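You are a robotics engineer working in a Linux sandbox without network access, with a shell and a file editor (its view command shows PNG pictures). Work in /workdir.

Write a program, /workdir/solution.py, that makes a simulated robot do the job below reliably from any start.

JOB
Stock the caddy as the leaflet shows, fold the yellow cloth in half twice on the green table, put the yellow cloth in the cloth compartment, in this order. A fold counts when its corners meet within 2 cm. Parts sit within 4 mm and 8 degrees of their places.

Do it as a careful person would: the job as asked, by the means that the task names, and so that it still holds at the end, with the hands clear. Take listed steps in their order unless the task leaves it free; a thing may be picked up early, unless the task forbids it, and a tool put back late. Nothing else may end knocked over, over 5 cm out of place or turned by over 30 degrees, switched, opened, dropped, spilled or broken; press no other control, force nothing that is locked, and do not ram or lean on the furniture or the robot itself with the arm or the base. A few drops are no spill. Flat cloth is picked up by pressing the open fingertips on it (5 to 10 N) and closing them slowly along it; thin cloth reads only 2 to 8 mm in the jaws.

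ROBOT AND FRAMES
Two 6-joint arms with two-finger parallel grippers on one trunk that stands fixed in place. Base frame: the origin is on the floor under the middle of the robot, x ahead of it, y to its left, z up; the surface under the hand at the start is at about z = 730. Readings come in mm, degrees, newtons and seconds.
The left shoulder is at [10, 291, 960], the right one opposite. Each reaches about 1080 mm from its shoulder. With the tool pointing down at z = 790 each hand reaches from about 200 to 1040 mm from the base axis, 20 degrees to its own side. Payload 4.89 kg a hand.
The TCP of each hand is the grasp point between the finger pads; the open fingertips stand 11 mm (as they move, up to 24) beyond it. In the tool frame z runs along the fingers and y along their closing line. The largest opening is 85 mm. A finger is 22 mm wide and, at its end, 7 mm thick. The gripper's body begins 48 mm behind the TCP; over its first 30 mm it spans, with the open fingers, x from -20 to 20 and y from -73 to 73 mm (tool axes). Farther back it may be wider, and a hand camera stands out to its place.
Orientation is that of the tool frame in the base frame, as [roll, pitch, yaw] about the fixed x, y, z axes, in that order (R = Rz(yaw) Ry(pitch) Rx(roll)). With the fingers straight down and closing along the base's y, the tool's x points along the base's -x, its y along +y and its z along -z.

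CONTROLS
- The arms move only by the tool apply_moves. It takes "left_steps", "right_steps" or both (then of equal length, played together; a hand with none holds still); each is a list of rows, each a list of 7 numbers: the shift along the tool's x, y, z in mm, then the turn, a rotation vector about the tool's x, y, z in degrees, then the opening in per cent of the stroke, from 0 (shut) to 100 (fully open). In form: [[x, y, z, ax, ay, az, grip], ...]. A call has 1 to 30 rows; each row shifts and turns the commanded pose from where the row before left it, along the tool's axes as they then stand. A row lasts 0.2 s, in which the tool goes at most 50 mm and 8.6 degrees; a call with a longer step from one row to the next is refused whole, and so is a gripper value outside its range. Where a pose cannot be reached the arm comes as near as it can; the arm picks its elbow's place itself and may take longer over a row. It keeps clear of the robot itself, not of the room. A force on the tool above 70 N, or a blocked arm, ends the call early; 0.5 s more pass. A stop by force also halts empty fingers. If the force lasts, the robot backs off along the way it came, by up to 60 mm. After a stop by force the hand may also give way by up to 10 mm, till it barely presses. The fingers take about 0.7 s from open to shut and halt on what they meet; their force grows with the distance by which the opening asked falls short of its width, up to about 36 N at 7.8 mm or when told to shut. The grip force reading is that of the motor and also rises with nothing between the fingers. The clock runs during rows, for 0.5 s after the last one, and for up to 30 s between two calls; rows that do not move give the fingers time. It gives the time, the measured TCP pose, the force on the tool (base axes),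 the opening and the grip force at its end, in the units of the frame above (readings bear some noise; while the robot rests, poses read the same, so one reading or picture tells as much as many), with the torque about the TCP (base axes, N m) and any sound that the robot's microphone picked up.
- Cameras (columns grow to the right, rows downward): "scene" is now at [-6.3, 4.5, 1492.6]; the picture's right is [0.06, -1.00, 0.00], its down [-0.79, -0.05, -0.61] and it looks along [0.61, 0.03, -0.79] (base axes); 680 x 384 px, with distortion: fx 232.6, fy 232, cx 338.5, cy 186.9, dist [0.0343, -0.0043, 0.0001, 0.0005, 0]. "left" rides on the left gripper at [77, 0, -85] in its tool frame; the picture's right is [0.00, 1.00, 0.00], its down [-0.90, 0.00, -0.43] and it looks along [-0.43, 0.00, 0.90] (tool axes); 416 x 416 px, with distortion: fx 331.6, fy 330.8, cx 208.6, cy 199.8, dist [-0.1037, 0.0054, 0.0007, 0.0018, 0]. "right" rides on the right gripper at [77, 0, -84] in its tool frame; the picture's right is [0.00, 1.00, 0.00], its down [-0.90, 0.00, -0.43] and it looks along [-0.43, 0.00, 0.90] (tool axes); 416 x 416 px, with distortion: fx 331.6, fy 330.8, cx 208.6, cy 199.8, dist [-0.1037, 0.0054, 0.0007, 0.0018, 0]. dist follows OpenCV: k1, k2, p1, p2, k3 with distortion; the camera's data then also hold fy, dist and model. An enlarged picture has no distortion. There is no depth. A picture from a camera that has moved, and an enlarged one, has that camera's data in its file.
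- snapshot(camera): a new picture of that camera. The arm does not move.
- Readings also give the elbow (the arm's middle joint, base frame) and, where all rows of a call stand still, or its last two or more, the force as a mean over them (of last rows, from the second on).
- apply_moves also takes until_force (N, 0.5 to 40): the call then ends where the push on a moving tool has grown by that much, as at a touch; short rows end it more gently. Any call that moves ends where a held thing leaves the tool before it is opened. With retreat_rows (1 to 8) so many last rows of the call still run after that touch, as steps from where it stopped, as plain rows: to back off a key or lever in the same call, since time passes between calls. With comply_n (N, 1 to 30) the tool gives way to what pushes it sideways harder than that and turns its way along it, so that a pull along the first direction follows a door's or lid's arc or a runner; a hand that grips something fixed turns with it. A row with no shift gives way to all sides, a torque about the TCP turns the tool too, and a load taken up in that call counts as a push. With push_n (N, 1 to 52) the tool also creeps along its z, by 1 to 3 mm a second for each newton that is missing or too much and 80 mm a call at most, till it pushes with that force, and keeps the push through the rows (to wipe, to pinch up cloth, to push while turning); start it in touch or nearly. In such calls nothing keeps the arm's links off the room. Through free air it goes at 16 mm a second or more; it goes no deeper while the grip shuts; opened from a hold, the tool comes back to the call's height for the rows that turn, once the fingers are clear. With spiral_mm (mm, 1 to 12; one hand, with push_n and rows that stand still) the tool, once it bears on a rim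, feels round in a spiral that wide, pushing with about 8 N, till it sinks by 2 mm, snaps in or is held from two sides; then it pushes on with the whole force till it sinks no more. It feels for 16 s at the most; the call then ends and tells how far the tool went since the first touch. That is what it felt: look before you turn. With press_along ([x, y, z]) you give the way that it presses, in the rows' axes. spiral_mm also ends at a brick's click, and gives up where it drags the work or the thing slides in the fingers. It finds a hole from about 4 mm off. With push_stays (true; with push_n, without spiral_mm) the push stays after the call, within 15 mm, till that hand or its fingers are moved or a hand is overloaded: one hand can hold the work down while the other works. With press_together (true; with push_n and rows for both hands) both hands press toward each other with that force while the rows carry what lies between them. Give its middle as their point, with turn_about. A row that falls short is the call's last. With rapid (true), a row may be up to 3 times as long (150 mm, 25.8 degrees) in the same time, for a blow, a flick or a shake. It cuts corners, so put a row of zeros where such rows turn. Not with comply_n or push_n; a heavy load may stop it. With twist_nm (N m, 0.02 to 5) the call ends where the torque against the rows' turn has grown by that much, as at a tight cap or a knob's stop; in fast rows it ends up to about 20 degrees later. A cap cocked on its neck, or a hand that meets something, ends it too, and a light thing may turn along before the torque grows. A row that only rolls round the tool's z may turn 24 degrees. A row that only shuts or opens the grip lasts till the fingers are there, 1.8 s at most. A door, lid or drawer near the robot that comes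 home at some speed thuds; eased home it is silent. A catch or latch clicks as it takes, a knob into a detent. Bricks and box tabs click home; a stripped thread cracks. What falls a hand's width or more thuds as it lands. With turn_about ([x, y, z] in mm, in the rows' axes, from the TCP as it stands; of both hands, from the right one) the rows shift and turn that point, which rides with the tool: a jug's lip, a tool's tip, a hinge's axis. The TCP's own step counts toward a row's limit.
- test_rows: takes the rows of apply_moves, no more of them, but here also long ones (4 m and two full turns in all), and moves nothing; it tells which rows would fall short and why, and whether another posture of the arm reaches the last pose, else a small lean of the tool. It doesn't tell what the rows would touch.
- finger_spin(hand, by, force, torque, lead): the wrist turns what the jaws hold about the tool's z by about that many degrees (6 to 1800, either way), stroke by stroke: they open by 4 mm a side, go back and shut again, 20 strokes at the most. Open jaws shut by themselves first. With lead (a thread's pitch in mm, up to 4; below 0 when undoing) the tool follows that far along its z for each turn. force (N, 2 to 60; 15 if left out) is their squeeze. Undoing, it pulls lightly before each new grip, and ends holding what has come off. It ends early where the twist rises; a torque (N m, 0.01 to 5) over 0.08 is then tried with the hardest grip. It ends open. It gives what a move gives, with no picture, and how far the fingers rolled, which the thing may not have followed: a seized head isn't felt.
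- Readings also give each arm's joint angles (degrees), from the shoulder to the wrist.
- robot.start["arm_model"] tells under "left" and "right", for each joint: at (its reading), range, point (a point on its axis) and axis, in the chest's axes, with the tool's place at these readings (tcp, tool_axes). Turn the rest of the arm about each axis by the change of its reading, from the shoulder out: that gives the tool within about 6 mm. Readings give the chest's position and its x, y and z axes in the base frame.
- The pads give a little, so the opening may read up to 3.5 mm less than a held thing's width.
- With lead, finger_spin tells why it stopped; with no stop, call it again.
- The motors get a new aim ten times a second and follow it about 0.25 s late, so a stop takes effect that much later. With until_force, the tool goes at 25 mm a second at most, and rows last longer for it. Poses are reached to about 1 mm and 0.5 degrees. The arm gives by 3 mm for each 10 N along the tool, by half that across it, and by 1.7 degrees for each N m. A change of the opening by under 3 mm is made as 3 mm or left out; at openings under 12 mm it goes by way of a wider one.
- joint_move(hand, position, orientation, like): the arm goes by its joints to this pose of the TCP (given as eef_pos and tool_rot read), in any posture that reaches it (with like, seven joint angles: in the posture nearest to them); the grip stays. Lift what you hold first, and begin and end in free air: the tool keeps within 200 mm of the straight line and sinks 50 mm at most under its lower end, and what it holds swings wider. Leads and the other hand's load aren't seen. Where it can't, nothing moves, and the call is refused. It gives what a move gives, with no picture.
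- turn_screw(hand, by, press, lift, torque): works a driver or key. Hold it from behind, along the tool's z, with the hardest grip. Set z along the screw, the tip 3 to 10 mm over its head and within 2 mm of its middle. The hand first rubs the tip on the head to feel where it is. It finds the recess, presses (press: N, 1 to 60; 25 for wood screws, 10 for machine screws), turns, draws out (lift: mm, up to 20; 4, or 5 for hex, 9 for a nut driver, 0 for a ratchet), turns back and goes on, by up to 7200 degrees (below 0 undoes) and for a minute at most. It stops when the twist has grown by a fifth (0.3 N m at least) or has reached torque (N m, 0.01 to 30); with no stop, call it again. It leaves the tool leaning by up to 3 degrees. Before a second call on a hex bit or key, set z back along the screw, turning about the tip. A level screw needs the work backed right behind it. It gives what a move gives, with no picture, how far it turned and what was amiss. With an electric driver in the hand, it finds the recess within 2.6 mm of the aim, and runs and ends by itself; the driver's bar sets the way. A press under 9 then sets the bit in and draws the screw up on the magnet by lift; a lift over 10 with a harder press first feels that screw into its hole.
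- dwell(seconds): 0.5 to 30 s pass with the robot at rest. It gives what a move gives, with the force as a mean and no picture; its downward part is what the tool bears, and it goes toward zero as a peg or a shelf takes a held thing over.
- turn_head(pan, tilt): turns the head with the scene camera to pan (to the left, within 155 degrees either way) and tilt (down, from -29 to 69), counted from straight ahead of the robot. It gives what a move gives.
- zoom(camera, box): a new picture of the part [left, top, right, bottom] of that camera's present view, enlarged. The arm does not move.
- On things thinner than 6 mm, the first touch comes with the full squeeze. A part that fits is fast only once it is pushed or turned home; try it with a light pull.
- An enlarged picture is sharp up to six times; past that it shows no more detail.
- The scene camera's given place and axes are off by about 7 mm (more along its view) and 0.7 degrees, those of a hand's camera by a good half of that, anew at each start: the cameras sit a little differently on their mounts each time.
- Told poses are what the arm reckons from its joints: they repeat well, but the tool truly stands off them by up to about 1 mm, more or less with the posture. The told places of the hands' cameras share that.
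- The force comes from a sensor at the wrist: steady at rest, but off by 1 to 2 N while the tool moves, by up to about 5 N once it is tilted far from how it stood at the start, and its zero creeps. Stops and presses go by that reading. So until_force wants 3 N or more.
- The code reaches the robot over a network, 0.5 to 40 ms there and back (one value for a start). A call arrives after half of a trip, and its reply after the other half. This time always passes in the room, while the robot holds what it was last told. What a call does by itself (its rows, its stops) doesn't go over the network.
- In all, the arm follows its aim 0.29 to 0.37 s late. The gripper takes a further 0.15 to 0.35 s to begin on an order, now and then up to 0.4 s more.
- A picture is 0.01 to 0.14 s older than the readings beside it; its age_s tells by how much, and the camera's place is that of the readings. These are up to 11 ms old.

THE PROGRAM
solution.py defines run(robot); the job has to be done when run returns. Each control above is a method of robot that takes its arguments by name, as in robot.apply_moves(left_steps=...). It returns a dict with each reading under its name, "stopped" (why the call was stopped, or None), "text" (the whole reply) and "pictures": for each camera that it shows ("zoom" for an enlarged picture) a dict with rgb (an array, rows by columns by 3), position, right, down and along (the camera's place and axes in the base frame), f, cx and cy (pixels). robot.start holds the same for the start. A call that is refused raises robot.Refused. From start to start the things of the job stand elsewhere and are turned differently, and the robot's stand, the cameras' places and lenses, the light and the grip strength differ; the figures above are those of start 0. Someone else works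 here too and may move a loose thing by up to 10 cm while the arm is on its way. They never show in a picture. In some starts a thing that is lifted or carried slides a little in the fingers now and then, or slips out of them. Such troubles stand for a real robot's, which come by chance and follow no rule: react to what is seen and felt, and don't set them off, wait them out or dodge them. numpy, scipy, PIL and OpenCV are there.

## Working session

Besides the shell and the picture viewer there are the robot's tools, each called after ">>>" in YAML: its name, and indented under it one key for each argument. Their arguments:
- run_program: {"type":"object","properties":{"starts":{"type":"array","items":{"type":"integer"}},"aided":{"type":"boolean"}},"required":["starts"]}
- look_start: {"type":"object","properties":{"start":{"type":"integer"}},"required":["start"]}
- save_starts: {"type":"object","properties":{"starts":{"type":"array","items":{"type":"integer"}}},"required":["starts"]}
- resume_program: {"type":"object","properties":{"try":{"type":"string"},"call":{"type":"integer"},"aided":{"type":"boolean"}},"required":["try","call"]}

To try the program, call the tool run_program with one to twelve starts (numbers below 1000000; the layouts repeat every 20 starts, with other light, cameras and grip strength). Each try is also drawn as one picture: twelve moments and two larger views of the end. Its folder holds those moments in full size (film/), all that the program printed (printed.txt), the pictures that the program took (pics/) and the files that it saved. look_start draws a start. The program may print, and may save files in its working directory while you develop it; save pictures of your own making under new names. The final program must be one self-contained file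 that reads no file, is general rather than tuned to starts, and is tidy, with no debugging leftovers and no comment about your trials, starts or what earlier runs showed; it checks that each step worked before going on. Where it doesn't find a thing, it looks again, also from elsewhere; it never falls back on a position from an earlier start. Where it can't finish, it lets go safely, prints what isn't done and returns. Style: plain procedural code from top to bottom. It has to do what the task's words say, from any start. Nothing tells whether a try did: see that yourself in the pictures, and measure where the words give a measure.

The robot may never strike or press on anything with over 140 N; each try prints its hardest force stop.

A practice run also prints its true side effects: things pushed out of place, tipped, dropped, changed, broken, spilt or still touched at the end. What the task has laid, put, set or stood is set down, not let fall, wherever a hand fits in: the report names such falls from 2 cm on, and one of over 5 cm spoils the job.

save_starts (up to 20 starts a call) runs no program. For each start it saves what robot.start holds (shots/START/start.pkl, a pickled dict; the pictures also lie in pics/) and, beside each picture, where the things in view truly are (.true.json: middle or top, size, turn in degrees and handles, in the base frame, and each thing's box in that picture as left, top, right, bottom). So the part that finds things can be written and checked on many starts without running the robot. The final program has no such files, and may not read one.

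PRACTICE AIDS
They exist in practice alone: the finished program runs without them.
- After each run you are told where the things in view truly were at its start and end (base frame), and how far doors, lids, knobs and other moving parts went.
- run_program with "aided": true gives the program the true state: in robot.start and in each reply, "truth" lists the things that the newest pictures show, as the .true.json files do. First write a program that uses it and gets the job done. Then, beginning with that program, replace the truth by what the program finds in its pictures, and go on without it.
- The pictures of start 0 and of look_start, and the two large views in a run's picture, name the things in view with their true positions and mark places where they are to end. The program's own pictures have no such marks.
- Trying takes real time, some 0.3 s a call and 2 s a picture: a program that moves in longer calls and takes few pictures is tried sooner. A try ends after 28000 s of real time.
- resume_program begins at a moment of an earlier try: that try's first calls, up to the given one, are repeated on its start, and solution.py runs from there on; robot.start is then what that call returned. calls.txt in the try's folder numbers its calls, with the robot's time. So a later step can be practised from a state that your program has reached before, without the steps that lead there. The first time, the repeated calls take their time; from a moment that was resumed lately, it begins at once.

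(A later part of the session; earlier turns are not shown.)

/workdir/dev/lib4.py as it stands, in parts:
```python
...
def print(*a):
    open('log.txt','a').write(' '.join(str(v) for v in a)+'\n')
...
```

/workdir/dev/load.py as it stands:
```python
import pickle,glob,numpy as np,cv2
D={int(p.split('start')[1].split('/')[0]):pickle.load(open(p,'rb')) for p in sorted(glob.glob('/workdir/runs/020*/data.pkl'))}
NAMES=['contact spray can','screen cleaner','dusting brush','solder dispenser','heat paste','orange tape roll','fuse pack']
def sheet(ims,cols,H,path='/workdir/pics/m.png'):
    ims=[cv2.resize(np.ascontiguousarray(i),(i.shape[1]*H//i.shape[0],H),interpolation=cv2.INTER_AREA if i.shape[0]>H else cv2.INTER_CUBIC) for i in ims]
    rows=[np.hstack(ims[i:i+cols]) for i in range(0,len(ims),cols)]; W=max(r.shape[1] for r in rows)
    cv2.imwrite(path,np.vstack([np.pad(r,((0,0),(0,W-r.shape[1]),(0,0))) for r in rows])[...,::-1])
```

```bash
cd /workdir; cat dev/flat4.py dev/m0.py dev/m4.py dev/m6.py dev/m7.py dev/m8.py dev/arm.py dev/mock2.py dev/mock.py
```

```text
def rel(tag,size=380):
    P=np.mean([tips(h) for h in HANDS if S['r'][h+'_width']<15] or [tips('left')],0)
    t=truth(zoom_at([P[0]-40,P[1],(P[2]+730)/2],size),'yellow cloth')
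    if t: print(tag,'tips',[tips(h).round().astype(int).tolist() for h in HANDS],'corners',np.array(t['own_corners']).astype(int).tolist())
    return t
def kite(k,A):
    d,_=inward(k,A,30); q=A+d*22; x=S['front']+200; y=S['wall']
    best=min(((pinch_pose('left',q,d,t,(x,y+70))[0]+abs(wrap(heading(d)+t-90))/100,t) for t in(0,45,-45,90,-90)))
    turn=best[1]; c,R=pinch_pose('left',q,d,turn,(x,y+70))
    if R is None: return None
    g=grab({'left':(q,d,R)},'kite',w=38)
    if not g: letgo(['left']); return None
    R1=Rz(turn)@upright(R)
    move(left=[leaned('left',q,200,upright(R)),leaned('left',(x,y+580),390,R1)],wait=1)
    rel('kitehang',520)
    move(left=[leaned('left',(x,y+480),345,R1),leaned('left',(x,y+130),30,R1),leaned('left',(x,y+75),10,R1)],step=35)
    letgo(['left'])
    return np.array([x,y+55])
def span_path(D,mid,z,yaws,head=90):
    return {h:leaned(h,np.array(mid)+s*way(head)*D/2,z,down(yaws[h]+head-90)) for h,s in zip(HANDS,(1,-1))}
def carry(*ps,**kw): return move(**{h:[p[h] for p in ps] for h in HANDS},**kw)
def plan_edge(k,a,b,exact=False):
    "a for the left hand, b for the right"
    v=unit(a-b); head=wrap(heading(v)-80)+80
    if not -12<head<165: return None
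    u=np.array([-v[1],v[0]]); s=-1
    if (k.mean(0)-a)@u>0: u=-u; s=1
    spec={}; cost=abs(head-80)/120
    for h,q,e in(('left',a,1),('right',b,-1)):
        d=unit(-u-e*v) if exact else inward(k,q)[0]; q=q+d*(28 if exact else 24)
        c,R=pinch_pose(h,q,d,90-head,(S['front']+180,S['wall']+187+e*115),slack=15 if exact else 45)
        if R is None: return None
        spec[h]=(q,d,R); cost+=c
    return cost,spec,head,s
def take_edge(plan,tag,x,z,w):
    _,spec,head,s=plan; v=way(head)
    g=grab(spec,tag,pull={'left':-v*10,'right':v*10},w=w)
    if len(g)<2: letgo(HANDS); return None
    if tag=='fold': rel('pinched',330)
    a,b=g['left'][0],g['right'][0]; D=norm(a-b)-14; m=(a+b)/2
    yaws={h:heading(g[h][1][:2,1])-90+90-head for h in HANDS}; e=np.array([x,S['wall']+187])
    n=int(abs(head-90)/30)+1
    carry(span_path(D,m,110,yaws,head),*[span_path(D,m+(e-m)*f,110+(z-110)*min(1,1.5*f),yaws,head+(90-head)*f) for f in np.arange(1,n+1)/n])
    return D,yaws,e[1]
def taut(D):
    pl,pr=S['cmd']['left'][0],S['cmd']['right'][0]; e=max(10,(320-D)/2)
    move(left=[(pl+[0,e,0],)],right=[(pr-[0,e,0],)],step=4,until_force=3)
    S['cmd']={h:pose(h) for h in HANDS}; D=tips('left')[1]-tips('right')[1]; print('span',round(D),S['r']['left_width'],S['r']['right_width'])
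    return D-5
def farthest(): return min(S['front']+355,60+np.sqrt(1005**2-(S['wall']+72+420)**2))
def stretch(plan):
    s=plan[3]; x0,x1=(S['front']+5,farthest()-15) if s>0 else (farthest()+10,S['front']+45)
    r=take_edge(plan,'edge',x0,275,38)
    if r is None: return []
    D,yaws,y=r; D=taut(D); print('D',round(r[0]),round(D),'dir',s); rel('hang',420)
    P=lambda x,z:span_path(D,(x,y),z,yaws)
    carry(P(x0+s*25,245),P(x0+s*85,205),P(x1-s*30,22),P(x1,8),step=30)
    held=[tips(h)[:2] for h in HANDS]
    letgo(HANDS)
    return held
def edges(k,held,A):
    V=vertices(k); out=[]; p=lambda v:max(0,v)
    if A is not None:
        A=min((q for q,c in V),key=lambda q:norm(q-A)); C=max((q for q,c in V),key=lambda q:norm(q-A))
    for i,(a,ca) in enumerate(V):
        for j,(b,cb) in enumerate(V):
            L=norm(a-b)
            if L<180 or L>335: continue
            e=(b-a)/L; o=(k-a)@[-e[1],e[0]]; o*=np.sign(o.mean())
            c=ca+cb+p(264-L)/30+p(L-282)/25+p(-o.min()-10)/12
            if A is not None:
                if a is not A and b is not A: c+=3
                else: c-=ca if a is A else cb; c+=2*(L>290 and (a is C or b is C))
            c+=[0,.5,3][sum(any(norm(q-h)<45 for h in held) for q in(a,b))]
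            if c<9:
                pl=plan_edge(k,a,b)
                if pl: out.append((c+pl[0],pl,a,b))
    return sorted(out,key=lambda e:e[0])
def square(k):
    V=[q for q,c in vertices(k) if c<1.2]
    if len(V)<4 or area(k)<.83: return None
    V=np.array(sorted(V,key=lambda q:-norm(q-k.mean(0)))[:4]); V=V[np.argsort([wrap(heading(q-k.mean(0))) for q in V])]
    L=np.linalg.norm(V-np.roll(V,1,0),axis=1); print('sides',L.round())
    return V if L.min()>245 and L.max()<292 else None
def flatten(mid):
    held=[]; A=None; best=0; stale=0
    for n in range(8):
        k,t=look(mid,f's{n}'); mid=[S['front']+190,S['wall']+200]
        V=square(k)
        if V is not None: return k,V
        E=edges(k,held,A); print('best',[(round(e[0],1),e[2],e[3]) for e in E[:3]])
        if E and E[0][0]<(8 if A is not None or area(k)>.5 else 3):
            held=stretch(E[0][1]); A=None
        else:
            A=min(vertices(k),key=lambda v:v[1]-norm(v[0]-k.mean(0))/40+3*any(norm(v[0]-p)<45 for p in held+[A] if p is not None))[0]
            A=kite(k,A); held=[]
    return None,None
def gaps(t):
    O=np.array(t['own_corners']); return [int(np.linalg.norm(O[i]-O[j])) for i in range(4) for j in range(i)]
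def snap(h,tag):
    r=call('snapshot',camera=h); cv2.imwrite(f'cam_{tag}_{h}.png',r['pictures'][h]['rgb'][...,::-1]); return r
def fold1(k,V):
    plan=plan_edge(k,V[3],V[0],True)
    if plan is None: print('no plan'); return
    x0=S['front']+10; r=take_edge(plan,'fold',x0,265,44)
    if r is None: return
    D,yaws,y=r; D=taut(D); P=lambda x,z:span_path(D,(x,y),z,yaws)
    carry(P(x0+25,240),P(x0+90,195),P(x0+200,110),P(x0+260,90),step=28)
    t=rel('half',330)
    carry(P(x0+200,85),P(x0+150,55),step=25,wait=1)
    for h in HANDS: t=truth(snap(h,'before1'),'yellow cloth') or t
    rel('before',330)
    O=np.array(t['own_corners']); O=O[np.argsort(O[:,2])[:2],:2]; b,a=O[np.argsort(O[:,1])]; head=heading(a-b); e=(a+b)/2+way(head-90)*19
    carry(span_path(D,e+[25,0],28,yaws,head),span_path(D,e,6,yaws,head),step=20,wait=1)
    for h in HANDS: snap(h,'held1')
    rel('held',330)
    letgo(HANDS)
    return True
def fold2(k):
    box=cv2.boxPoints(cv2.minAreaRect(k.astype(np.float32))).astype(float)
    i=np.argsort(box[:,1]); a=box[i[:2]].mean(0); b=box[i[2:]].mean(0); u=unit(a-b); v=np.array([-u[1],u[0]])
    R=down(heading(v)); g=grab({'left':(a-u*29,-u,R)},'fold2_')
    if not g: return
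    snap('left','pinched2'); rel('pinched2',330)
    x,y=S['front']+170,S['wall']+70; P=lambda yy,z,xx=x,R=down():leaned('left',(xx,yy),z,R)
    move(left=[leaned('left',g['left'][0],100,R),P(y,250)],wait=2)
    rel('hang2',400)
    move(left=[P(y+25,220),P(y+90,180),P(y+200,100),P(y+260,85)],step=28)
    rel('half2',330)
    move(left=[P(y+200,80),P(y+150,55)],step=25,wait=1); t=truth(snap('left','before2'),'yellow cloth'); rel('before2',330)
    O=np.array(t['own_corners']); O=O[np.argsort(O[:,1])[:2],:2].mean(0)
    move(left=[P(O[1]+33,28,O[0]+68),P(O[1]+8,8,O[0]+68)],step=20,wait=1)
    snap('left','held2'); rel('held2',330); letgo(['left'])
    return True
def stow(k):
    box=cv2.boxPoints(cv2.minAreaRect(k.astype(np.float32))).astype(float)
    i=np.argsort(box[:,1]); a=box[i[:2]].mean(0); b=box[i[2:]].mean(0); u=unit(a-b); v=np.array([-u[1],u[0]])
    R=down(heading(v)); g=grab({'left':(a-u*33-v*12,-u,R)},'stow_',w=50)
    if not g: return
    cx,cy=S['caddy']; x=cx+66-12; P=lambda yy,z:leaned('left',(x,yy),z,down())
    move(left=[leaned('left',g['left'][0],180,R),P(cy+75,180)],wait=2); rel('hang3',300)
    move(left=[P(cy+72,118),P(cy+50,95),P(cy-40,32),P(cy-60,20)],step=20); rel('held3',300)
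    letgo(['left'],28)
def run(robot):
    begin(robot)
    c=cloth(robot.start); cad=truth(robot.start,'grey caddy')['centre']
    S['caddy']=cad[:2]; S['front']=cad[0]-195; S['wall']=cad[1]+93
    I=np.eye(3); S['boxes']=[(np.array([*cad[:2],744]),np.array([155,93,14]),I),(np.array([cad[0]-50,cad[1],785]),np.array([20,80,48]),I),
      (np.array([cad[0]+194+48+10,cad[1]+120,862]),np.array([10,210,141]),Rot.from_euler('y',20,degrees=True).as_matrix())]
    k,V=flatten(c['centre']); W=[S['front']+170,S['wall']+200]
    if k is None: return
    print('FLAT',S['r']['time'],gaps(S['yellow cloth']))
    if not fold1(k,V): return
    k,t=look(W,'fold1'); print('FOLD1',gaps(t))
    if not fold2(k): return
    k,t=look(W,'fold2'); print('FOLD2',gaps(t))
    stow(k)
    k,t=look([cad[0]+66,cad[1]+40],'stow'); print('STOW',gaps(t))
def setup(robot):
    begin(robot); cad=CAD
    S['caddy']=cad[:2]; S['front']=cad[0]-195; S['wall']=cad[1]+93
    I=np.eye(3); S['boxes']=[(np.array([*cad[:2],744]),np.array([155,93,14]),I),(np.array([cad[0]-50,cad[1],785]),np.array([20,80,48]),I),
      (np.array([cad[0]+194+48+10,cad[1]+120,862]),np.array([10,210,141]),Rot.from_euler('y',20,degrees=True).as_matrix())]
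CAD=[603,-140]


def press_rows(hs,widths,shift,f):
    n=len(widths); rows={}
    for h in hs:
        R=S['cmd'][h][1]; d=R.T@np.array([*(shift[h] if shift else (0,0)),0.]); w0=S['grip'][h]*.85
        rows[h+'_steps']=[[0,0,0,0,0,0,w0/.85]]*4+[[*map(float,d*abs(b-a)/abs(widths[-1]-w0)),0,0,0,b/.85] for a,b in zip([w0]+widths,widths)]
        S['grip'][h]=widths[-1]/.85
    r=call('apply_moves',**rows,push_n=f)
    if r['stopped']: print('STOP press',r['stopped'][:100])
    for h in hs: S['cmd'][h]=pose(h)
    return r
def press_pinch(g,w=44,f=7,tag='',dw=4,lift=10,pull=None):
    move(**{h:[(*leaned(h,q,max(120,tips(h)[2]-880),R),w/.85),(tcp(q,R,w,50),R),(tcp(q,R,w,4),)] for h,(q,R) in g.items()},wait=1)
    t=S['r']['time']; F0={h:S['r'][h+'_ft_force'][2] for h in g}
    r=press_rows(list(g),[float(v) for v in np.arange(w-dw,11,-dw)]+[0,0],pull,f)
    move(**{h:[(S['cmd'][h][0]+[0,0,lift],)] for h in g})
    for h in g: print('PINCH',tag,h[0],'w0',w,'F',round(r[h+'_ft_force'][2]-F0[h]),'z',r[h+'_eef_pos'][2],'w',r[h+'_width'],S['r'][h+'_width'],'gf',S['r'][h+'_grasp_force'],'dt',round(r['time']-t,1))
    return {h:S['r'][h+'_width']>.9 for h in g}
def unpinch(hs,w,push=None,f=4):
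    F0={h:S['r'][h+'_ft_force'][2] for h in hs}; t=S['r']['time']
    r=press_rows(hs,[float(v) for v in np.arange(12,w,4)]+[w,w],push,f)
    print('UNPINCH',[(round(r[h+'_ft_force'][2]-F0[h]),r[h+'_eef_pos'][2],r[h+'_width']) for h in hs],round(r['time']-t,1))
    move(**{h:[(S['cmd'][h][0]+[0,0,25],),leaned(h,tips(h)[:2],120,upright(S['cmd'][h][1]))] for h in hs})
def corners(t): return np.array(t['own_corners'],float)
def extremes(k):
    m=k.mean(0); return [k[np.argmax((k-m)@d)] for d in([-1,-1],[1,-1],[-1,1],[1,1])]
def links(h,p,R):
    "points along the arm from the elbow to the gripper's body"
    s=1 if h=='left' else -1; base=np.array([60,420.*s,960])
    W=np.array(p)-242*R[:,2]; d=W-base
    phi=np.arctan2(d[1],d[0])+s*np.arcsin(min(1,134/np.hypot(d[0],d[1])))
    n=np.array([-np.sin(phi),np.cos(phi),0]); W2=W-100*unit(np.cross(R[:,2],n)); W1=W2+s*127*n
    v=W1-base; v-=n*(v@n); L=min(norm(v),816); e=unit(v); a=(L*L+425**2-392**2)/(2*L)
    E=base-s*7*n+a*e+np.sqrt(max(0,425**2-a*a))*np.cross(e,n)
    P=[E,W1,W2,W,p-100*R[:,2]]
    return np.vstack([np.linspace(a,b,int(norm(b-a)/25)+2) for a,b in zip(P,P[1:])]),P
def apart(l,r):
    A,B=links('left',*l)[0],links('right',*r)[0]
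    return np.linalg.norm(A[:,None]-B,axis=2).min()
def contact(R,w):
    "the lowest point of the fingertips, in tool axes"
    return np.array([-11*np.sign(R[2,0])*(abs(R[2,0])>.05),0,ext(w)])
def at(h,q,z,R,c):
    for a in range(0,46,3):
        Ra=tip(np.array(q)-SH[h],a)@R; p=np.array([*q,730+z])-Ra@c
        if reach(h,p,Ra)[0]<798: break
    return p,Ra
def press(hs,f):
    F0={h:S['r'][h+'_ft_force'][2] for h in hs}; F={h:0 for h in hs}
    for i in range(5):
        move(**{h:[(S['cmd'][h][0]-[0,0,(6 if i==0 else 3) if F[h]<1 else np.clip((f-F[h])/3.3,-6,4)],)] for h in hs},wait=1)
        F={h:S['r'][h+'_ft_force'][2]-F0[h] for h in hs}
        if all(abs(v-f)<max(1.5,f/4) for v in F.values()): break
    return F0,F
def slide(hs,w0,widths,shift):
    p={h:S['cmd'][h][0] for h in hs}; e=widths[-1]
    return move(**{h:[(p[h]+np.array([*shift[h],0])*(w-w0)/(e-w0)-S['cmd'][h][1][:,2]*(ext(w)-ext(w0))*.7,None,w/.85) for w in widths] for h in hs})
def pinch_pair(g,w,f,pull,tag):
    move(**{h:[(*at(h,q,max(130,tips(h)[2]-880),R,contact(R,w)),w/.85),at(h,q,50,R,contact(R,w)),at(h,q,6,R,contact(R,w))] for h,(q,R) in g.items()},wait=2)
    t=S['r']['time']; F0,F=press(list(g),f)
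    r=slide(list(g),w,[*np.arange(w-5,11,-5),0,0],pull)
    move(**{h:[(S['cmd'][h][0]+[0,0,14],)] for h in g})
    for h in g: print('PINCH',tag,h[0],'w0',w,'F',round(F[h]),round(r[h+'_ft_force'][2]-F0[h]),'z',r[h+'_eef_pos'][2],'w',r[h+'_width'],S['r'][h+'_width'],'gf',S['r'][h+'_grasp_force'],'dt',round(r['time']-t,1))
def unpinch(hs,w,push,f=4):
    t=S['r']['time']; F0,F=press(hs,f); r=slide(hs,0,[*np.arange(14,w,6),w,w],push)
    print('UNPINCH',[(round(F[h]),round(r[h+'_ft_force'][2]-F0[h])) for h in hs],round(r['time']-t,1))
    move(**{h:[(S['cmd'][h][0]+[0,0,25],),(S['cmd'][h][0]+[0,0,120],)] for h in hs})
def pair(G,mid,z,head,D=None):
    P={h:at(h,np.array(mid)+s*way(head)*(D or G['D'])/2,z,Rz(head)@G[h],contact(G[h],0)) for h,s in zip(HANDS,(1,-1))}
    a=apart(P['left'],P['right'])
    if a<135: print('CLOSE',round(a),mid,z,head)
    return P
def take(a,b,inner,dep,w,f,lean,flips,tag):
    "inner: +1 if the cloth lies to the right of the line from b to a"
    v=unit(a-b); head=heading(v); u=inner*np.array([v[1],-v[0]]); e=dep*.707; pull=w*.22; G={'D':norm(a-b)-2*e-2*pull}; g={}
    for h,q,s in(('left',a,1),('right',b,-1)):
        d=unit(u-s*v); R=tip(d,lean)@down(heading(d)+flips[h]); g[h]=(q+d*dep,R); G[h]=Rz(-head)@R
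        print(h,'reach',np.round(reach(h,tcp(g[h][0],R,w),R)),'clear',round(clearance(tcp(g[h][0],R,w),R,w)))
    pinch_pair(g,w,f,{'left':-v*pull,'right':v*pull},tag); rel(tag,330)
    G.update(e=e,pull=pull,w=w,head=head,mid=(a+b)/2+u*e,inner=inner); return G
def hang_fold(G,start,head,tr,tag):
    u=way(head-90)*G['inner']; P=lambda s,z:pair(G,start+u*s,z,head)
    carry(pair(G,G['mid'],110,G['head']),P(0,262),wait=1)
    carry(P(25,238),P(90,195),P(200,110),P(250,90),step=28)
    carry(P(200,85),P(150,55),step=25,wait=1)
    t=rel('before'+tag,330); O=corners(t)[tr,:2]
    if tag=='1': b,a=O[np.argsort(O[:,1])]; head=heading(a-b); m=(a+b)/2+way(head-90)*G['inner']*G['e']
    else: m=O.mean(0)+u*G['e']+way(head)*(G['D']/2+G['e']+G['pull'])
    carry(pair(G,m+u*25,28,head),pair(G,m,7,head),step=20,wait=2)
    rel('held'+tag,330); v=way(head)*G['pull']
    unpinch(HANDS,G['w'],{'left':v,'right':-v})
def run(robot):
    setup(robot); W=[600,140]
    k,t=look(W,'flat'); O=corners(t); i=np.argsort(O[:,0]); b,a=O[i[:2]][np.argsort(O[i[:2],1])][:,:2]
    G=take(a,b,1,28,44,6,0,{'left':0,'right':0},'pinch1'); G['D']=272-2*G['e']-2*G['pull']-3
    hang_fold(G,np.array([S['front']+10,S['wall']+215]),90,i[2:],'1')
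    k,t=look(W,'fold1'); print('FOLD1',gaps(t)); b,a,_,_=extremes(k)
    G=take(a,b,-1,28,40,8,24,{'left':180,'right':0},'pinch2')
    hang_fold(G,np.array([S['front']+150,S['wall']+70]),0,np.argsort(corners(t)[:,1])[2:],'2')
    k,t=look(W,'fold2'); print('FOLD2',gaps(t)); b,a,_,_=extremes(k)
    G=take(a,b,-1,30,42,10,24,{'left':180,'right':0},'pinch3')
    cx,cy=S['caddy']; P=lambda x,z:pair(G,(x,cy),z,90)
    carry(pair(G,G['mid'],250,G['head']),pair(G,(cx+66,cy+170),250,30),pair(G,(cx+66,cy+90),250,60),P(cx+66,250),P(cx+5,150),wait=1); rel('hang3',300)
    carry(P(cx+3,118),P(cx+25,95),P(cx+100,30),P(cx+116,16),step=20); rel('held3',300)
    move(**{h:[(None,None,30)] for h in HANDS},wait=2); shift([0,0,200])
    k,t=look([cx+66,cy+40],'stow'); print('STOW',gaps(t))
def shift(*offs,**kw): return move(**{h:[(S['cmd'][h][0]+o,) for o in offs] for h in HANDS},**kw)
def tipzoom(h,tag):
    r=call('zoom',camera=h,box=[108,130,308,330]); cv2.imwrite(f'cam_{tag}_{h}.png',r['pictures']['zoom']['rgb'][...,::-1]); return r
def slide(hs,w0,widths,shift):
    p={h:S['cmd'][h][0] for h in hs}; e=widths[-1]
    return move(**{h:[(p[h]+np.array([*shift[h],0])*(w-w0)/(e-w0)-S['cmd'][h][1][:,2]*(ext(w)-ext(w0))*.9,None,w/.85) for w in widths] for h in hs})
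def plow(g,w,fw,tag,f=6):
    "g: hand -> (contact point, d, R)"
    move(**{h:[(*at(h,q,max(130,tips(h)[2]-880),R,contact(R,w)),w/.85),at(h,q,50,R,contact(R,w)),at(h,q,6,R,contact(R,w))] for h,(q,d,R) in g.items()},wait=2)
    t=S['r']['time']; F0,F=press(list(g),f)
    r=slide(list(g),w,[*np.arange(w-6,11,-6),0,0],{h:g[h][1]*fw for h in g})
    for h in g:
        print('PLOW',tag,h[0],'F',round(F[h]),round(r[h+'_ft_force'][2]-F0[h]),'z',r[h+'_eef_pos'][2],'w',r[h+'_width'],'gf',r[h+'_grasp_force'],'dt',round(r['time']-t,1))
        if r[h+'_grasp_force']<18: r2=grip(h,[3,0,0]); print('  reshut',r2[h+'_width'],r2[h+'_grasp_force'])
    move(**{h:[(S['cmd'][h][0]+[0,0,5],)] for h in g})
def take(a,b,inner,dep,w,fw,lean,flips,tag,both):
    v=unit(a-b); head=heading(v); u=inner*np.array([v[1],-v[0]]); e=(dep+fw)*.707; G={'D':norm(a-b)-2*e}; g={}
    for h,q,s in(('right',b,-1),('left',a,1)):
        d=unit(u-s*v); R=tip(d,lean[h])@down(heading(d)+flips[h]); g[h]=(q+d*dep,d,R); G[h]=Rz(-head)@R
    if both: plow(g,w,fw,tag)
    else:
        for h in g: plow({h:g[h]},w,fw,tag)
    shift([0,0,30])
    for h in HANDS: r=tipzoom(h,tag)
    rel(tag,330)
    G.update(e=e,fw=fw,w=w,head=head,mid=(a+b)/2+u*e,inner=inner); return G
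def hang_fold(G,start,head,tr,tag,both):
    u=way(head-90)*G['inner']; P=lambda s,z:pair(G,start+u*s,z,head)
    carry(pair(G,G['mid'],110,G['head']),P(0,262),wait=1)
    carry(P(25,238),P(90,195),P(200,110),P(250,90),step=28)
    carry(P(200,85),P(150,55),step=25,wait=1)
    t=rel('before'+tag,330); O=corners(t)[tr,:2]
    if tag=='1': b,a=O[np.argsort(O[:,1])]; head=heading(a-b); m=(a+b)/2+way(head-90)*G['inner']*G['e']*.85
    else: m=O.mean(0)+u*G['e']*.85+way(head)*(G['D']/2+G['e'])
    carry(pair(G,m+u*25,28,head),pair(G,m,8,head),step=20,wait=2)
    rel('held'+tag,330); v=way(head); u=way(head-90)*G['inner']; out={'left':unit(v-u)*G['fw'],'right':unit(-v-u)*G['fw']}
    if both: unpinch(HANDS,50,out)
    else:
        unpinch(['left'],50,out); go('left',S['cmd']['left'][0]+[40,100,0]); unpinch(['right'],50,out)
def run(robot):
    setup(robot); W=[600,140]
    k,t=look(W,'flat'); O=corners(t); i=np.argsort(O[:,0]); b,a=O[i[:2]][np.argsort(O[i[:2],1])][:,:2]
    G=take(a,b,1,22,76,12,{'left':0,'right':0},{'left':0,'right':0},'pinch1',True); G['D']=272-2*G['e']-3
    hang_fold(G,np.array([S['front']+10,S['wall']+215]),90,i[2:],'1',True)
    k,t=look(W,'fold1'); print('FOLD1',gaps(t)); b,a,_,_=extremes(k)
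    G=take(a,b,-1,22,76,12,{'left':22,'right':8},{'left':180,'right':0},'pinch2',False)
    hang_fold(G,np.array([S['front']+150,S['wall']+70]),0,np.argsort(corners(t)[:,1])[2:],'2',False)
    k,t=look(W,'fold2'); print('FOLD2',gaps(t)); b,a,_,_=extremes(k)
    G=take(a,b,-1,24,82,12,{'left':22,'right':8},{'left':180,'right':0},'pinch3',False)
    cx,cy=S['caddy']; P=lambda x,z:pair(G,(x,cy),z,90)
    carry(pair(G,G['mid'],250,G['head']),pair(G,(cx+66,cy+170),250,30),pair(G,(cx+66,cy+90),250,60),P(cx+66,250),P(cx+5,150),wait=1); rel('hang3',300)
    carry(P(cx+3,118),P(cx+25,95),P(cx+100,30),P(cx+116,16),step=20); rel('held3',300)
    move(**{h:[(None,None,30)] for h in HANDS},wait=2); shift([0,0,200])
    k,t=look([cx+66,cy+40],'stow'); print('STOW',gaps(t))
def tipzoom(h,tag):
    r=call('zoom',camera=h,box=[58,60,358,360]); return r
def slide(hs,w0,widths,shift):
    p={h:S['cmd'][h][0] for h in hs}; e=widths[-1]
    return move(**{h:[(p[h]+np.array([*shift[h],0])*(w-w0)/(e-w0)-S['cmd'][h][1][:,2]*(ext(w)-ext(w0))*.85,None,w/.85) for w in widths] for h in hs})
def ridge(g,w,tag,f=6,high=130):
    "g: hand -> (contact point, R)"
    move(**{h:[(*at(h,q,high,R,contact(R,w)),w/.85),at(h,q,min(45,high),R,contact(R,w)),at(h,q,6,R,contact(R,w))] for h,(q,R) in g.items()},wait=2)
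    t=S['r']['time']; F0,F=press(list(g),f)
    r=slide(list(g),w,[*np.arange(w-5,11,-5),0,0],{h:(0,0) for h in g})
    for h in g:
        print('RIDGE',tag,h[0],'F',round(F[h]),round(r[h+'_ft_force'][2]-F0[h]),'z',r[h+'_eef_pos'][2],'w',r[h+'_width'],'gf',r[h+'_grasp_force'],'dt',round(r['time']-t,1))
def lay(P,start,u,L,tag,lean=40):
    "P(xy,z,tilt matrix) -> poses"
    T=lambda a:tip(-u,a)
    go_=lambda *ps,**kw:move(**{h:[p[h] for p in ps] for h in ps[0]},**kw)
    go_(P(start,L+25,T(0)),wait=2); rel('hang'+tag,330)
    go_(P(start,L-3,T(0)),P(start+u*45,L-22,T(0)),P(start+u*(L+10),38,T(lean*.6)),P(start+u*(L+45),12,T(lean)),step=18,wait=1)
    rel('held'+tag,330); hs=list(P(start,0,T(0)))
    move(**{h:[(S['cmd'][h][0]+[0,0,4],None,16),(None,),(None,),(S['cmd'][h][0]+[*(u*(150-L)),24],),(S['cmd'][h][0]+[*(u*(150-L)),120],)] for h in hs},step=20)
def rel(tag,size=380):
    P=np.mean([tips(h) for h in HANDS if S['r'][h+'_width']<15] or [tips('left')],0) if '1' in tag else tips('left')
    t=truth(zoom_at([P[0]-20,P[1],(P[2]+730)/2],size),'yellow cloth')
    if t: print(tag,'tips',tips('left').round().astype(int).tolist(),'corners',np.array(t['own_corners']).astype(int).tolist())
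    return t
def run(robot):
    setup(robot); W=[600,140]
    k,t=look(W,'flat'); O=corners(t)[:,:2]; a,b=O[2]+unit(O[3]-O[2])*138,O[1]+unit(O[0]-O[1])*136; v=unit(a-b); head=heading(v)
    ridge({'left':(a-v*16,down(head-180)),'right':(b+v*16,down(head))},44,'1'); D=246
    P=lambda q,z,T:{h:at(h,q+[0,s*D/2],z,T@down(-90*s),contact(down(),0)) for h,s in zip(HANDS,(1,-1))}
    carry(P((a+b)/2,150,np.eye(3)))
    lay(P,np.array([S['front']+45,S['wall']+200]),np.array([1.,0]),114,'1')
    k,t=look(W,'fold1'); print('FOLD1',gaps(t)); nr,fr,nl,fl=extremes(k); a,b=(fr+fl)/2,(nr+nl)/2
    v=unit(nl+fl-nr-fr); u=np.array([v[1],-v[0]]); R=down(heading(u)); wd=(a-b)@u; print(nr,fr,nl,fl); q=b+u*58
    ridge({'left':(q,R)},80,'2a',8); tipzoom('left',''); rel('2a',330)
    move(left=[(S['cmd']['left'][0]+[0,0,8],None,10),(None,None,60),(None,)]); tipzoom('left','')
    ridge({'left':(q,R)},52,'2b',8,high=8); tipzoom('left',''); rel('2b',330)
    go('left',S['cmd']['left'][0]+[0,0,50]); rel('up2',330)
    P=lambda q,z,T:{'left':at('left',q,z,T@down(),contact(down(),0))}
    go('left',*P(q,125,np.eye(3))['left'])
    lay(P,np.array([S['front']+120,S['wall']+120]),np.array([0,1.]),80,'2')
    k,t=look(W,'fold2'); print('FOLD2',gaps(t))
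    c=min(extremes(k),key=lambda e:norm(e-corners(t)[:,:2].mean(0))); d=inward(k,c)[0]; R=down(heading(d))
    plow({'left':(c+d*25,d,R)},84,10,'3'); tipzoom('left','')
    cx,cy=S['caddy']; u=unit([-1,-1]); e=np.array([cx+66,cy])+u*78; R=down(45); P=lambda s,z:at('left',e-u*s,z,R,contact(R,0))
    move(left=[(S['cmd']['left'][0]+[*(d*60),110],),(S['cmd']['left'][0]+[*(d*90),215],),P(150,215)],wait=2); rel('hang3',330)
    move(left=[P(150,178),P(120,150),P(25,40),P(0,14)],step=20); rel('held3',300)
    go('left',None,None,25,wait=2); go('left',S['cmd']['left'][0]+[0,0,150])
    k,t=look([cx+66,cy+40],'stow'); print('STOW',gaps(t))
def iron(g,w,f):
    "g: hand -> (point, R, shift)"
    move(**{h:[(*at(h,q,max(70,tips(h)[2]-800),R,contact(R,0)),0),at(h,q,8,R,contact(R,0))] for h,(q,R,s) in g.items()},wait=2)
    F0,F=press(list(g),f); r=slide(list(g),0,[*np.arange(14,w,8),w,w],{h:g[h][2] for h in g})
    print('IRON',[(round(F[h]),round(r[h+'_ft_force'][2]-F0[h])) for h in g])
    move(**{h:[(S['cmd'][h][0]+[0,0,70],)] for h in g})
def sides(t):
    O=corners(t); print('SIDES',np.linalg.norm(O-np.roll(O,-1,0),axis=1).round(),'diag',round(norm(O[0]-O[2])),round(norm(O[1]-O[3])),'z',O[:,2]); return O[:,:2]
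def Rn(h,d):
    return min((down(wrap(heading(d)+f)) for f in(0,180)),key=lambda R:abs(reach(h,[600,140,760],R)[1]))
def run(robot):
    setup(robot); W=[600,140]
    k,t=look(W,'flat'); O=sides(t); m=O.mean(0); d=[unit(m-q) for q in O]
    g={h:(O[i]+d[i]*24,Rn(h,d[i])) for h,i in(('left',2),('right',1))}
    g['right']=(g['right'][0],tip(d[1],-14)@g['right'][1])
    pinch(g,38); letgo(HANDS)
    k,t=look(W,'hurt'); O=sides(t)
    for pairs in((('left',3),('right',0)),(('left',2),),(('left',1),)):
        if len(pairs)==1 and pairs[0][1]==2: go('right',[480,-300,1000])
        iron({h:(O[i]+d[i]*52,Rn(h,way(heading(d[i])+90)),-d[i]*38) for h,i in pairs},76,6)
    k,t=look(W,'A'); O=sides(t)
    for pairs in((('left',3),('right',0)),(('left',2),),(('left',1),)):
        if len(pairs)==1 and pairs[0][1]==2: go('right',[480,-300,1000])
        iron({h:(O[i]+d[i]*36,Rn(h,d[i]),d[i]*0) for h,i in pairs},66,6)
    k,t=look(W,'B'); O=sides(t)
def links(h,p,R):
    "points along the arm from the elbow to the gripper's body"
    s=1 if h=='left' else -1; base=np.array([60,420.*s,960])
    W=np.array(p)-242*R[:,2]; d=W-base
    phi=np.arctan2(d[1],d[0])+s*np.arcsin(min(1,134/np.hypot(d[0],d[1])))
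    n=np.array([-np.sin(phi),np.cos(phi),0]); W2=W-100*unit(np.cross(R[:,2],n)); W1=W2+s*127*n
    v=W1-base; v-=n*(v@n); L=min(norm(v),816); e=unit(v); a=(L*L+425**2-392**2)/(2*L)
    E=base-s*7*n+a*e+np.sqrt(max(0,425**2-a*a))*np.cross(e,n)
    P=[E,W1,W2,W,p-100*R[:,2]]
    return np.vstack([np.linspace(a,b,int(norm(b-a)/25)+2) for a,b in zip(P,P[1:])]),P
def apart(l,r):
    A,B=links('left',*l)[0],links('right',*r)[0]
    return np.linalg.norm(A[:,None]-B,axis=2).min()
from mock import *
os.makedirs('/tmp/mock',exist_ok=True); os.chdir('/tmp/mock'); open('log.txt','w'); G={}; exec(open('/workdir/solution.py').read(),G)
m=Mock(7,sorted(glob.glob('/workdir/runs/009_start7/pics/*left.png'))[5:6]+[p for p in sorted(glob.glob('/workdir/runs/009_start7/pics/*left.png')) if p.split('/')[-1][:3] in sys.argv[1:]])
C=[[[438,7,731],[695,8,731],[698,282,731],[436,269,731]],[[543,14,731],[548,6,731],[542,278,731],[555,267,731]]]
T=[t for t in m.T if t['name']=='yellow cloth'][0]; T['own_corners']=C[0]
z=m.zoom
def zoom(**kw):
    T['own_corners']=[[548,6,731],[548,6,731],[542,278,731],[542,278,731]] if m.r['time']<55 else [[548,70,731]]*4; return z(**kw)
m.zoom=zoom
G['run'](m); print(open('log.txt').read())
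import pickle,json,cv2,numpy as np,sys,os,glob
from scipy.spatial.transform import Rotation as Rot
class Mock:
    class Refused(Exception): pass
    def __init__(s,start,pics):
        s.start=pickle.load(open(f'/workdir/shots/{start}/start.pkl','rb')); s.T=list(pickle.load(open('/workdir/dev/layouts.pkl','rb'))[start].values()); s.start['truth']=s.T
        s.r={k:v for k,v in s.start.items() if k!='pictures'}; s.pics=pics; s.n=0
        s.P={h:(np.array(s.r[h+'_eef_pos']),Rot.from_euler('xyz',s.r[h+'_tool_rot'],degrees=True).as_matrix()) for h in('left','right')}
    def apply_moves(s,**kw):
        s.r=dict(s.r,stopped=None,text='')
        for h in s.P:
            p,R=s.P[h]; rows=kw.get(h+'_steps',[]); assert len(rows)<=30
            for w in rows:
                assert np.linalg.norm(w[:3])<=50 and np.linalg.norm(w[3:6])<=8.6 and 0<=w[6]<=100,w
                p=p+R@w[:3]; R=R@Rot.from_rotvec(np.radians(w[3:6])).as_matrix(); s.r[h+'_width']=max(2,w[6]*.85)
            s.P[h]=p,R; s.r[h+'_eef_pos']=list(p); s.r[h+'_tool_rot']=list(Rot.from_matrix(R).as_euler('xyz',degrees=True)); s.r[h+'_grasp_force']=36
            s.r[h+'_ft_force']=[0,0,max(0,755-p[2])*3]
        s.r['time']+=.5+.2*max(len(kw.get(h+'_steps',[])) for h in s.P); return s.r
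    def snapshot(s,camera):
        p=s.pics[min(s.n,len(s.pics)-1)]; s.n+=camera=='left'; c={k:np.array(v) if isinstance(v,list) else v for k,v in json.load(open(p[:-3]+'json')).items()}; c['rgb']=cv2.imread(p)[...,::-1].copy()
        return dict(s.r,pictures={camera:c})
    def zoom(s,camera,box): return dict(s.r,pictures={})
if __name__=='__main__':
    os.makedirs('/tmp/mock',exist_ok=True); os.chdir('/tmp/mock'); open('log.txt','w'); G={}; exec(open('/workdir/solution.py').read(),G)
    G['run'](Mock(10,sorted(glob.glob('/workdir/runs/008_start10/pics/*left.png'))[1:])); print(open('log.txt').read())
```

```bash
cd /workdir/dev; python3 -c "
from load import *
import json
T,P=D[20]
for k,v in T.items(): print(k,json.dumps(v)[:520])
sheet([D[s][1]['high'] for s in sorted(D)][:8],4,416)
"
```

```text
contact spray can {"name": "contact spray can", "centre": [747.0, -401.0, 778.0], "size": [35.0, 35.0, 96.0], "yaw": 171.0, "tilt": 0, "foot_top_z": [730.0, 826.0]}
screen cleaner {"name": "screen cleaner", "centre": [442.0, -277.0, 775.0], "size": [30.0, 30.0, 90.0], "yaw": 162.0, "tilt": 0, "foot_top_z": [730.0, 820.0]}
dusting brush {"name": "dusting brush", "centre": [653.0, -380.0, 768.0], "size": [27.0, 27.0, 76.0], "yaw": -91.0, "tilt": 0, "foot_top_z": [730.0, 806.0]}
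solder dispenser {"name": "solder dispenser", "centre": [745.0, -260.0, 761.0], "size": [21.0, 21.0, 62.0], "yaw": 87.0, "tilt": 0, "foot_top_z": [730.0, 792.0]}
heat paste {"name": "heat paste", "centre": [655.0, -486.0, 749.0], "size": [28.0, 28.0, 38.0], "yaw": -60.0, "tilt": 0, "foot_top_z": [730.0, 768.0]}
orange tape roll {"name": "orange tape roll", "centre": [615.0, -293.0, 739.0], "size": [52.0, 52.0, 19.0], "yaw": 176.0, "tilt": 0, "foot_top_z": [730.0, 749.0]}
fuse pack {"name": "fuse pack", "centre": [599.0, -402.0, 745.0], "size": [22.0, 50.0, 30.0], "yaw": 14.0, "tilt": 0, "foot_top_z": [730.0, 760.0]}
yellow cloth {"name": "yellow cloth", "centre": [707.0, 153.0, 746.0], "corners": [[789.0, 88.0, 748.0], [753.0, 238.0, 736.0], [601.0, 190.0, 735.0], [738.0, 56.0, 731.0]], "top_z": 786.0, "own_corners": [[601.0, 190.0, 735.0], [647.0, 145.0, 733.0], [738.0, 56.0, 731.0], [735.0, 212.0, 755.0]], "lies_open": 0.32}
green table {"name": "green table", "top": [748.0, 28.0, 730.0], "size": [1125.0, 680.0], "yaw": -90.0}
cloth compartment {"name": "cloth compartment", "top": [669.0, -140.0, 736.0], "size": [178.0, 170.0], "yaw": -90.0}
grey caddy {"name": "grey caddy", "centre": [603.0, -140.0, 744.0], "size": [186.0, 310.0, 28.0], "yaw": -90.0, "tilt": 0, "foot_top_z": [730.0, 758.0]}
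folded blue t-shirt {"name": "folded blue t-shirt", "centre": [634.0, -762.0, 739.0], "size": [286.0, 372.0, 20.0], "yaw": -91.0, "tilt": 0, "foot_top_z": [726.0, 752.0]}
red drive module {"name": "red drive module", "centre": [458.0, 670.0, 741.0], "size": [12.0, 10.0, 22.0], "yaw": -90.0, "tilt": 0, "foot_top_z": [730.0, 752.0]}
green drive module {"name": "green drive module", "centre": [503.0, 670.0, 741.0], "size": [12.0, 10.0, 22.0], "yaw": -90.0, "tilt": 0, "foot_top_z": [730.0, 752.0]}
blue drive module {"name": "blue drive module", "centre": [548.0, 670.0, 741.0], "size": [12.0, 10.0, 22.0], "yaw": -90.0, "tilt": 0, "foot_top_z": [730.0, 752.0]}
neck board {"name": "neck board", "centre": [493.0, 760.0, 742.0], "size": [74.0, 54.0, 23.0], "yaw": -110.0, "tilt": 0, "foot_top_z": [730.0, 753.0]}
leaflet {"name": "leaflet", "centre": [944.0, -100.0, 863.0], "size": [420.0, 193.0, 265.0], "yaw": -90.0, "tilt": 0, "foot_top_z": [730.0, 995.0]}Traceback (most recent call last):
  File "<string>", line 6, in <module>
    sheet([D[s][1]['high'] for s in sorted(D)][:8],4,416)
    ~~~~~^^^^^^^^^^^^^^^^^^^^^^^^^^^^^^^^^^^^^^^^^^^^^^^^
  File "/workdir/dev/load.py", line 5, in sheet
    ims=[cv2.resize(np.ascontiguousarray(i),(i.shape[1]*H//i.shape[0],H),interpolation=cv2.INTER_AREA if i.shape[0]>H else cv2.INTER_CUBIC) for i in ims]
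                                             ^^^^^^^
AttributeError: 'dict' object has no attribute 'shape'
```

View /workdir/pics/m.png

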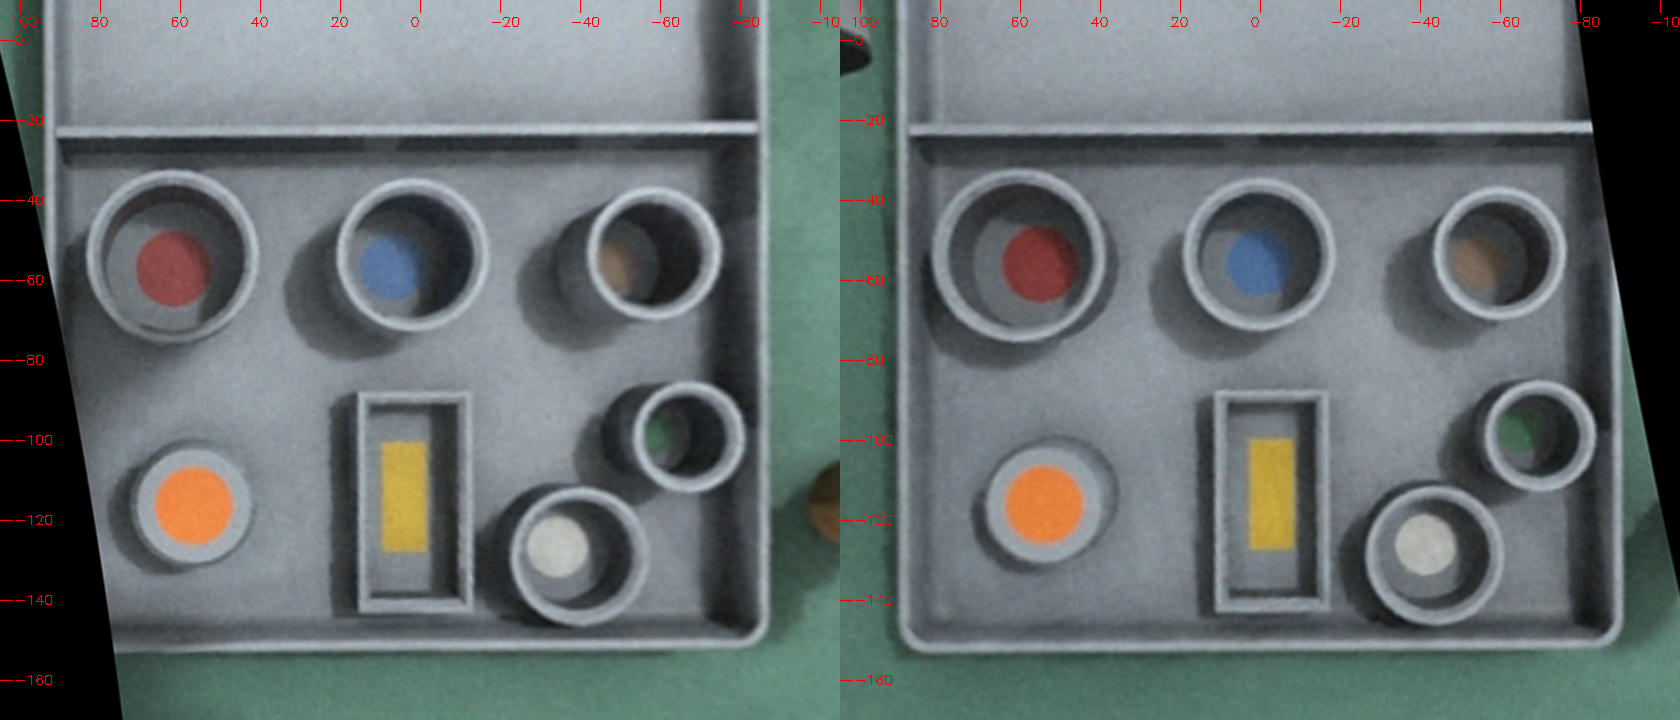

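```bash
cd /workdir/dev; python3 -c "
from load import *
sheet([D[s][1]['high']['rgb'] for s in sorted(D)][:8],4,416)
sheet([D[s][1][n]['rgb'] for s in (20,23) for n in NAMES+['cad1']],4,416,'/workdir/pics/m2.png')
sheet([D[s][1]['zparts']['rgb'] for s in sorted(D)][:6],2,460,'/workdir/pics/m3.png')
print(D[20][1]['zparts']['rgb'].shape)
"
```

```text
(385, 680, 3)
```

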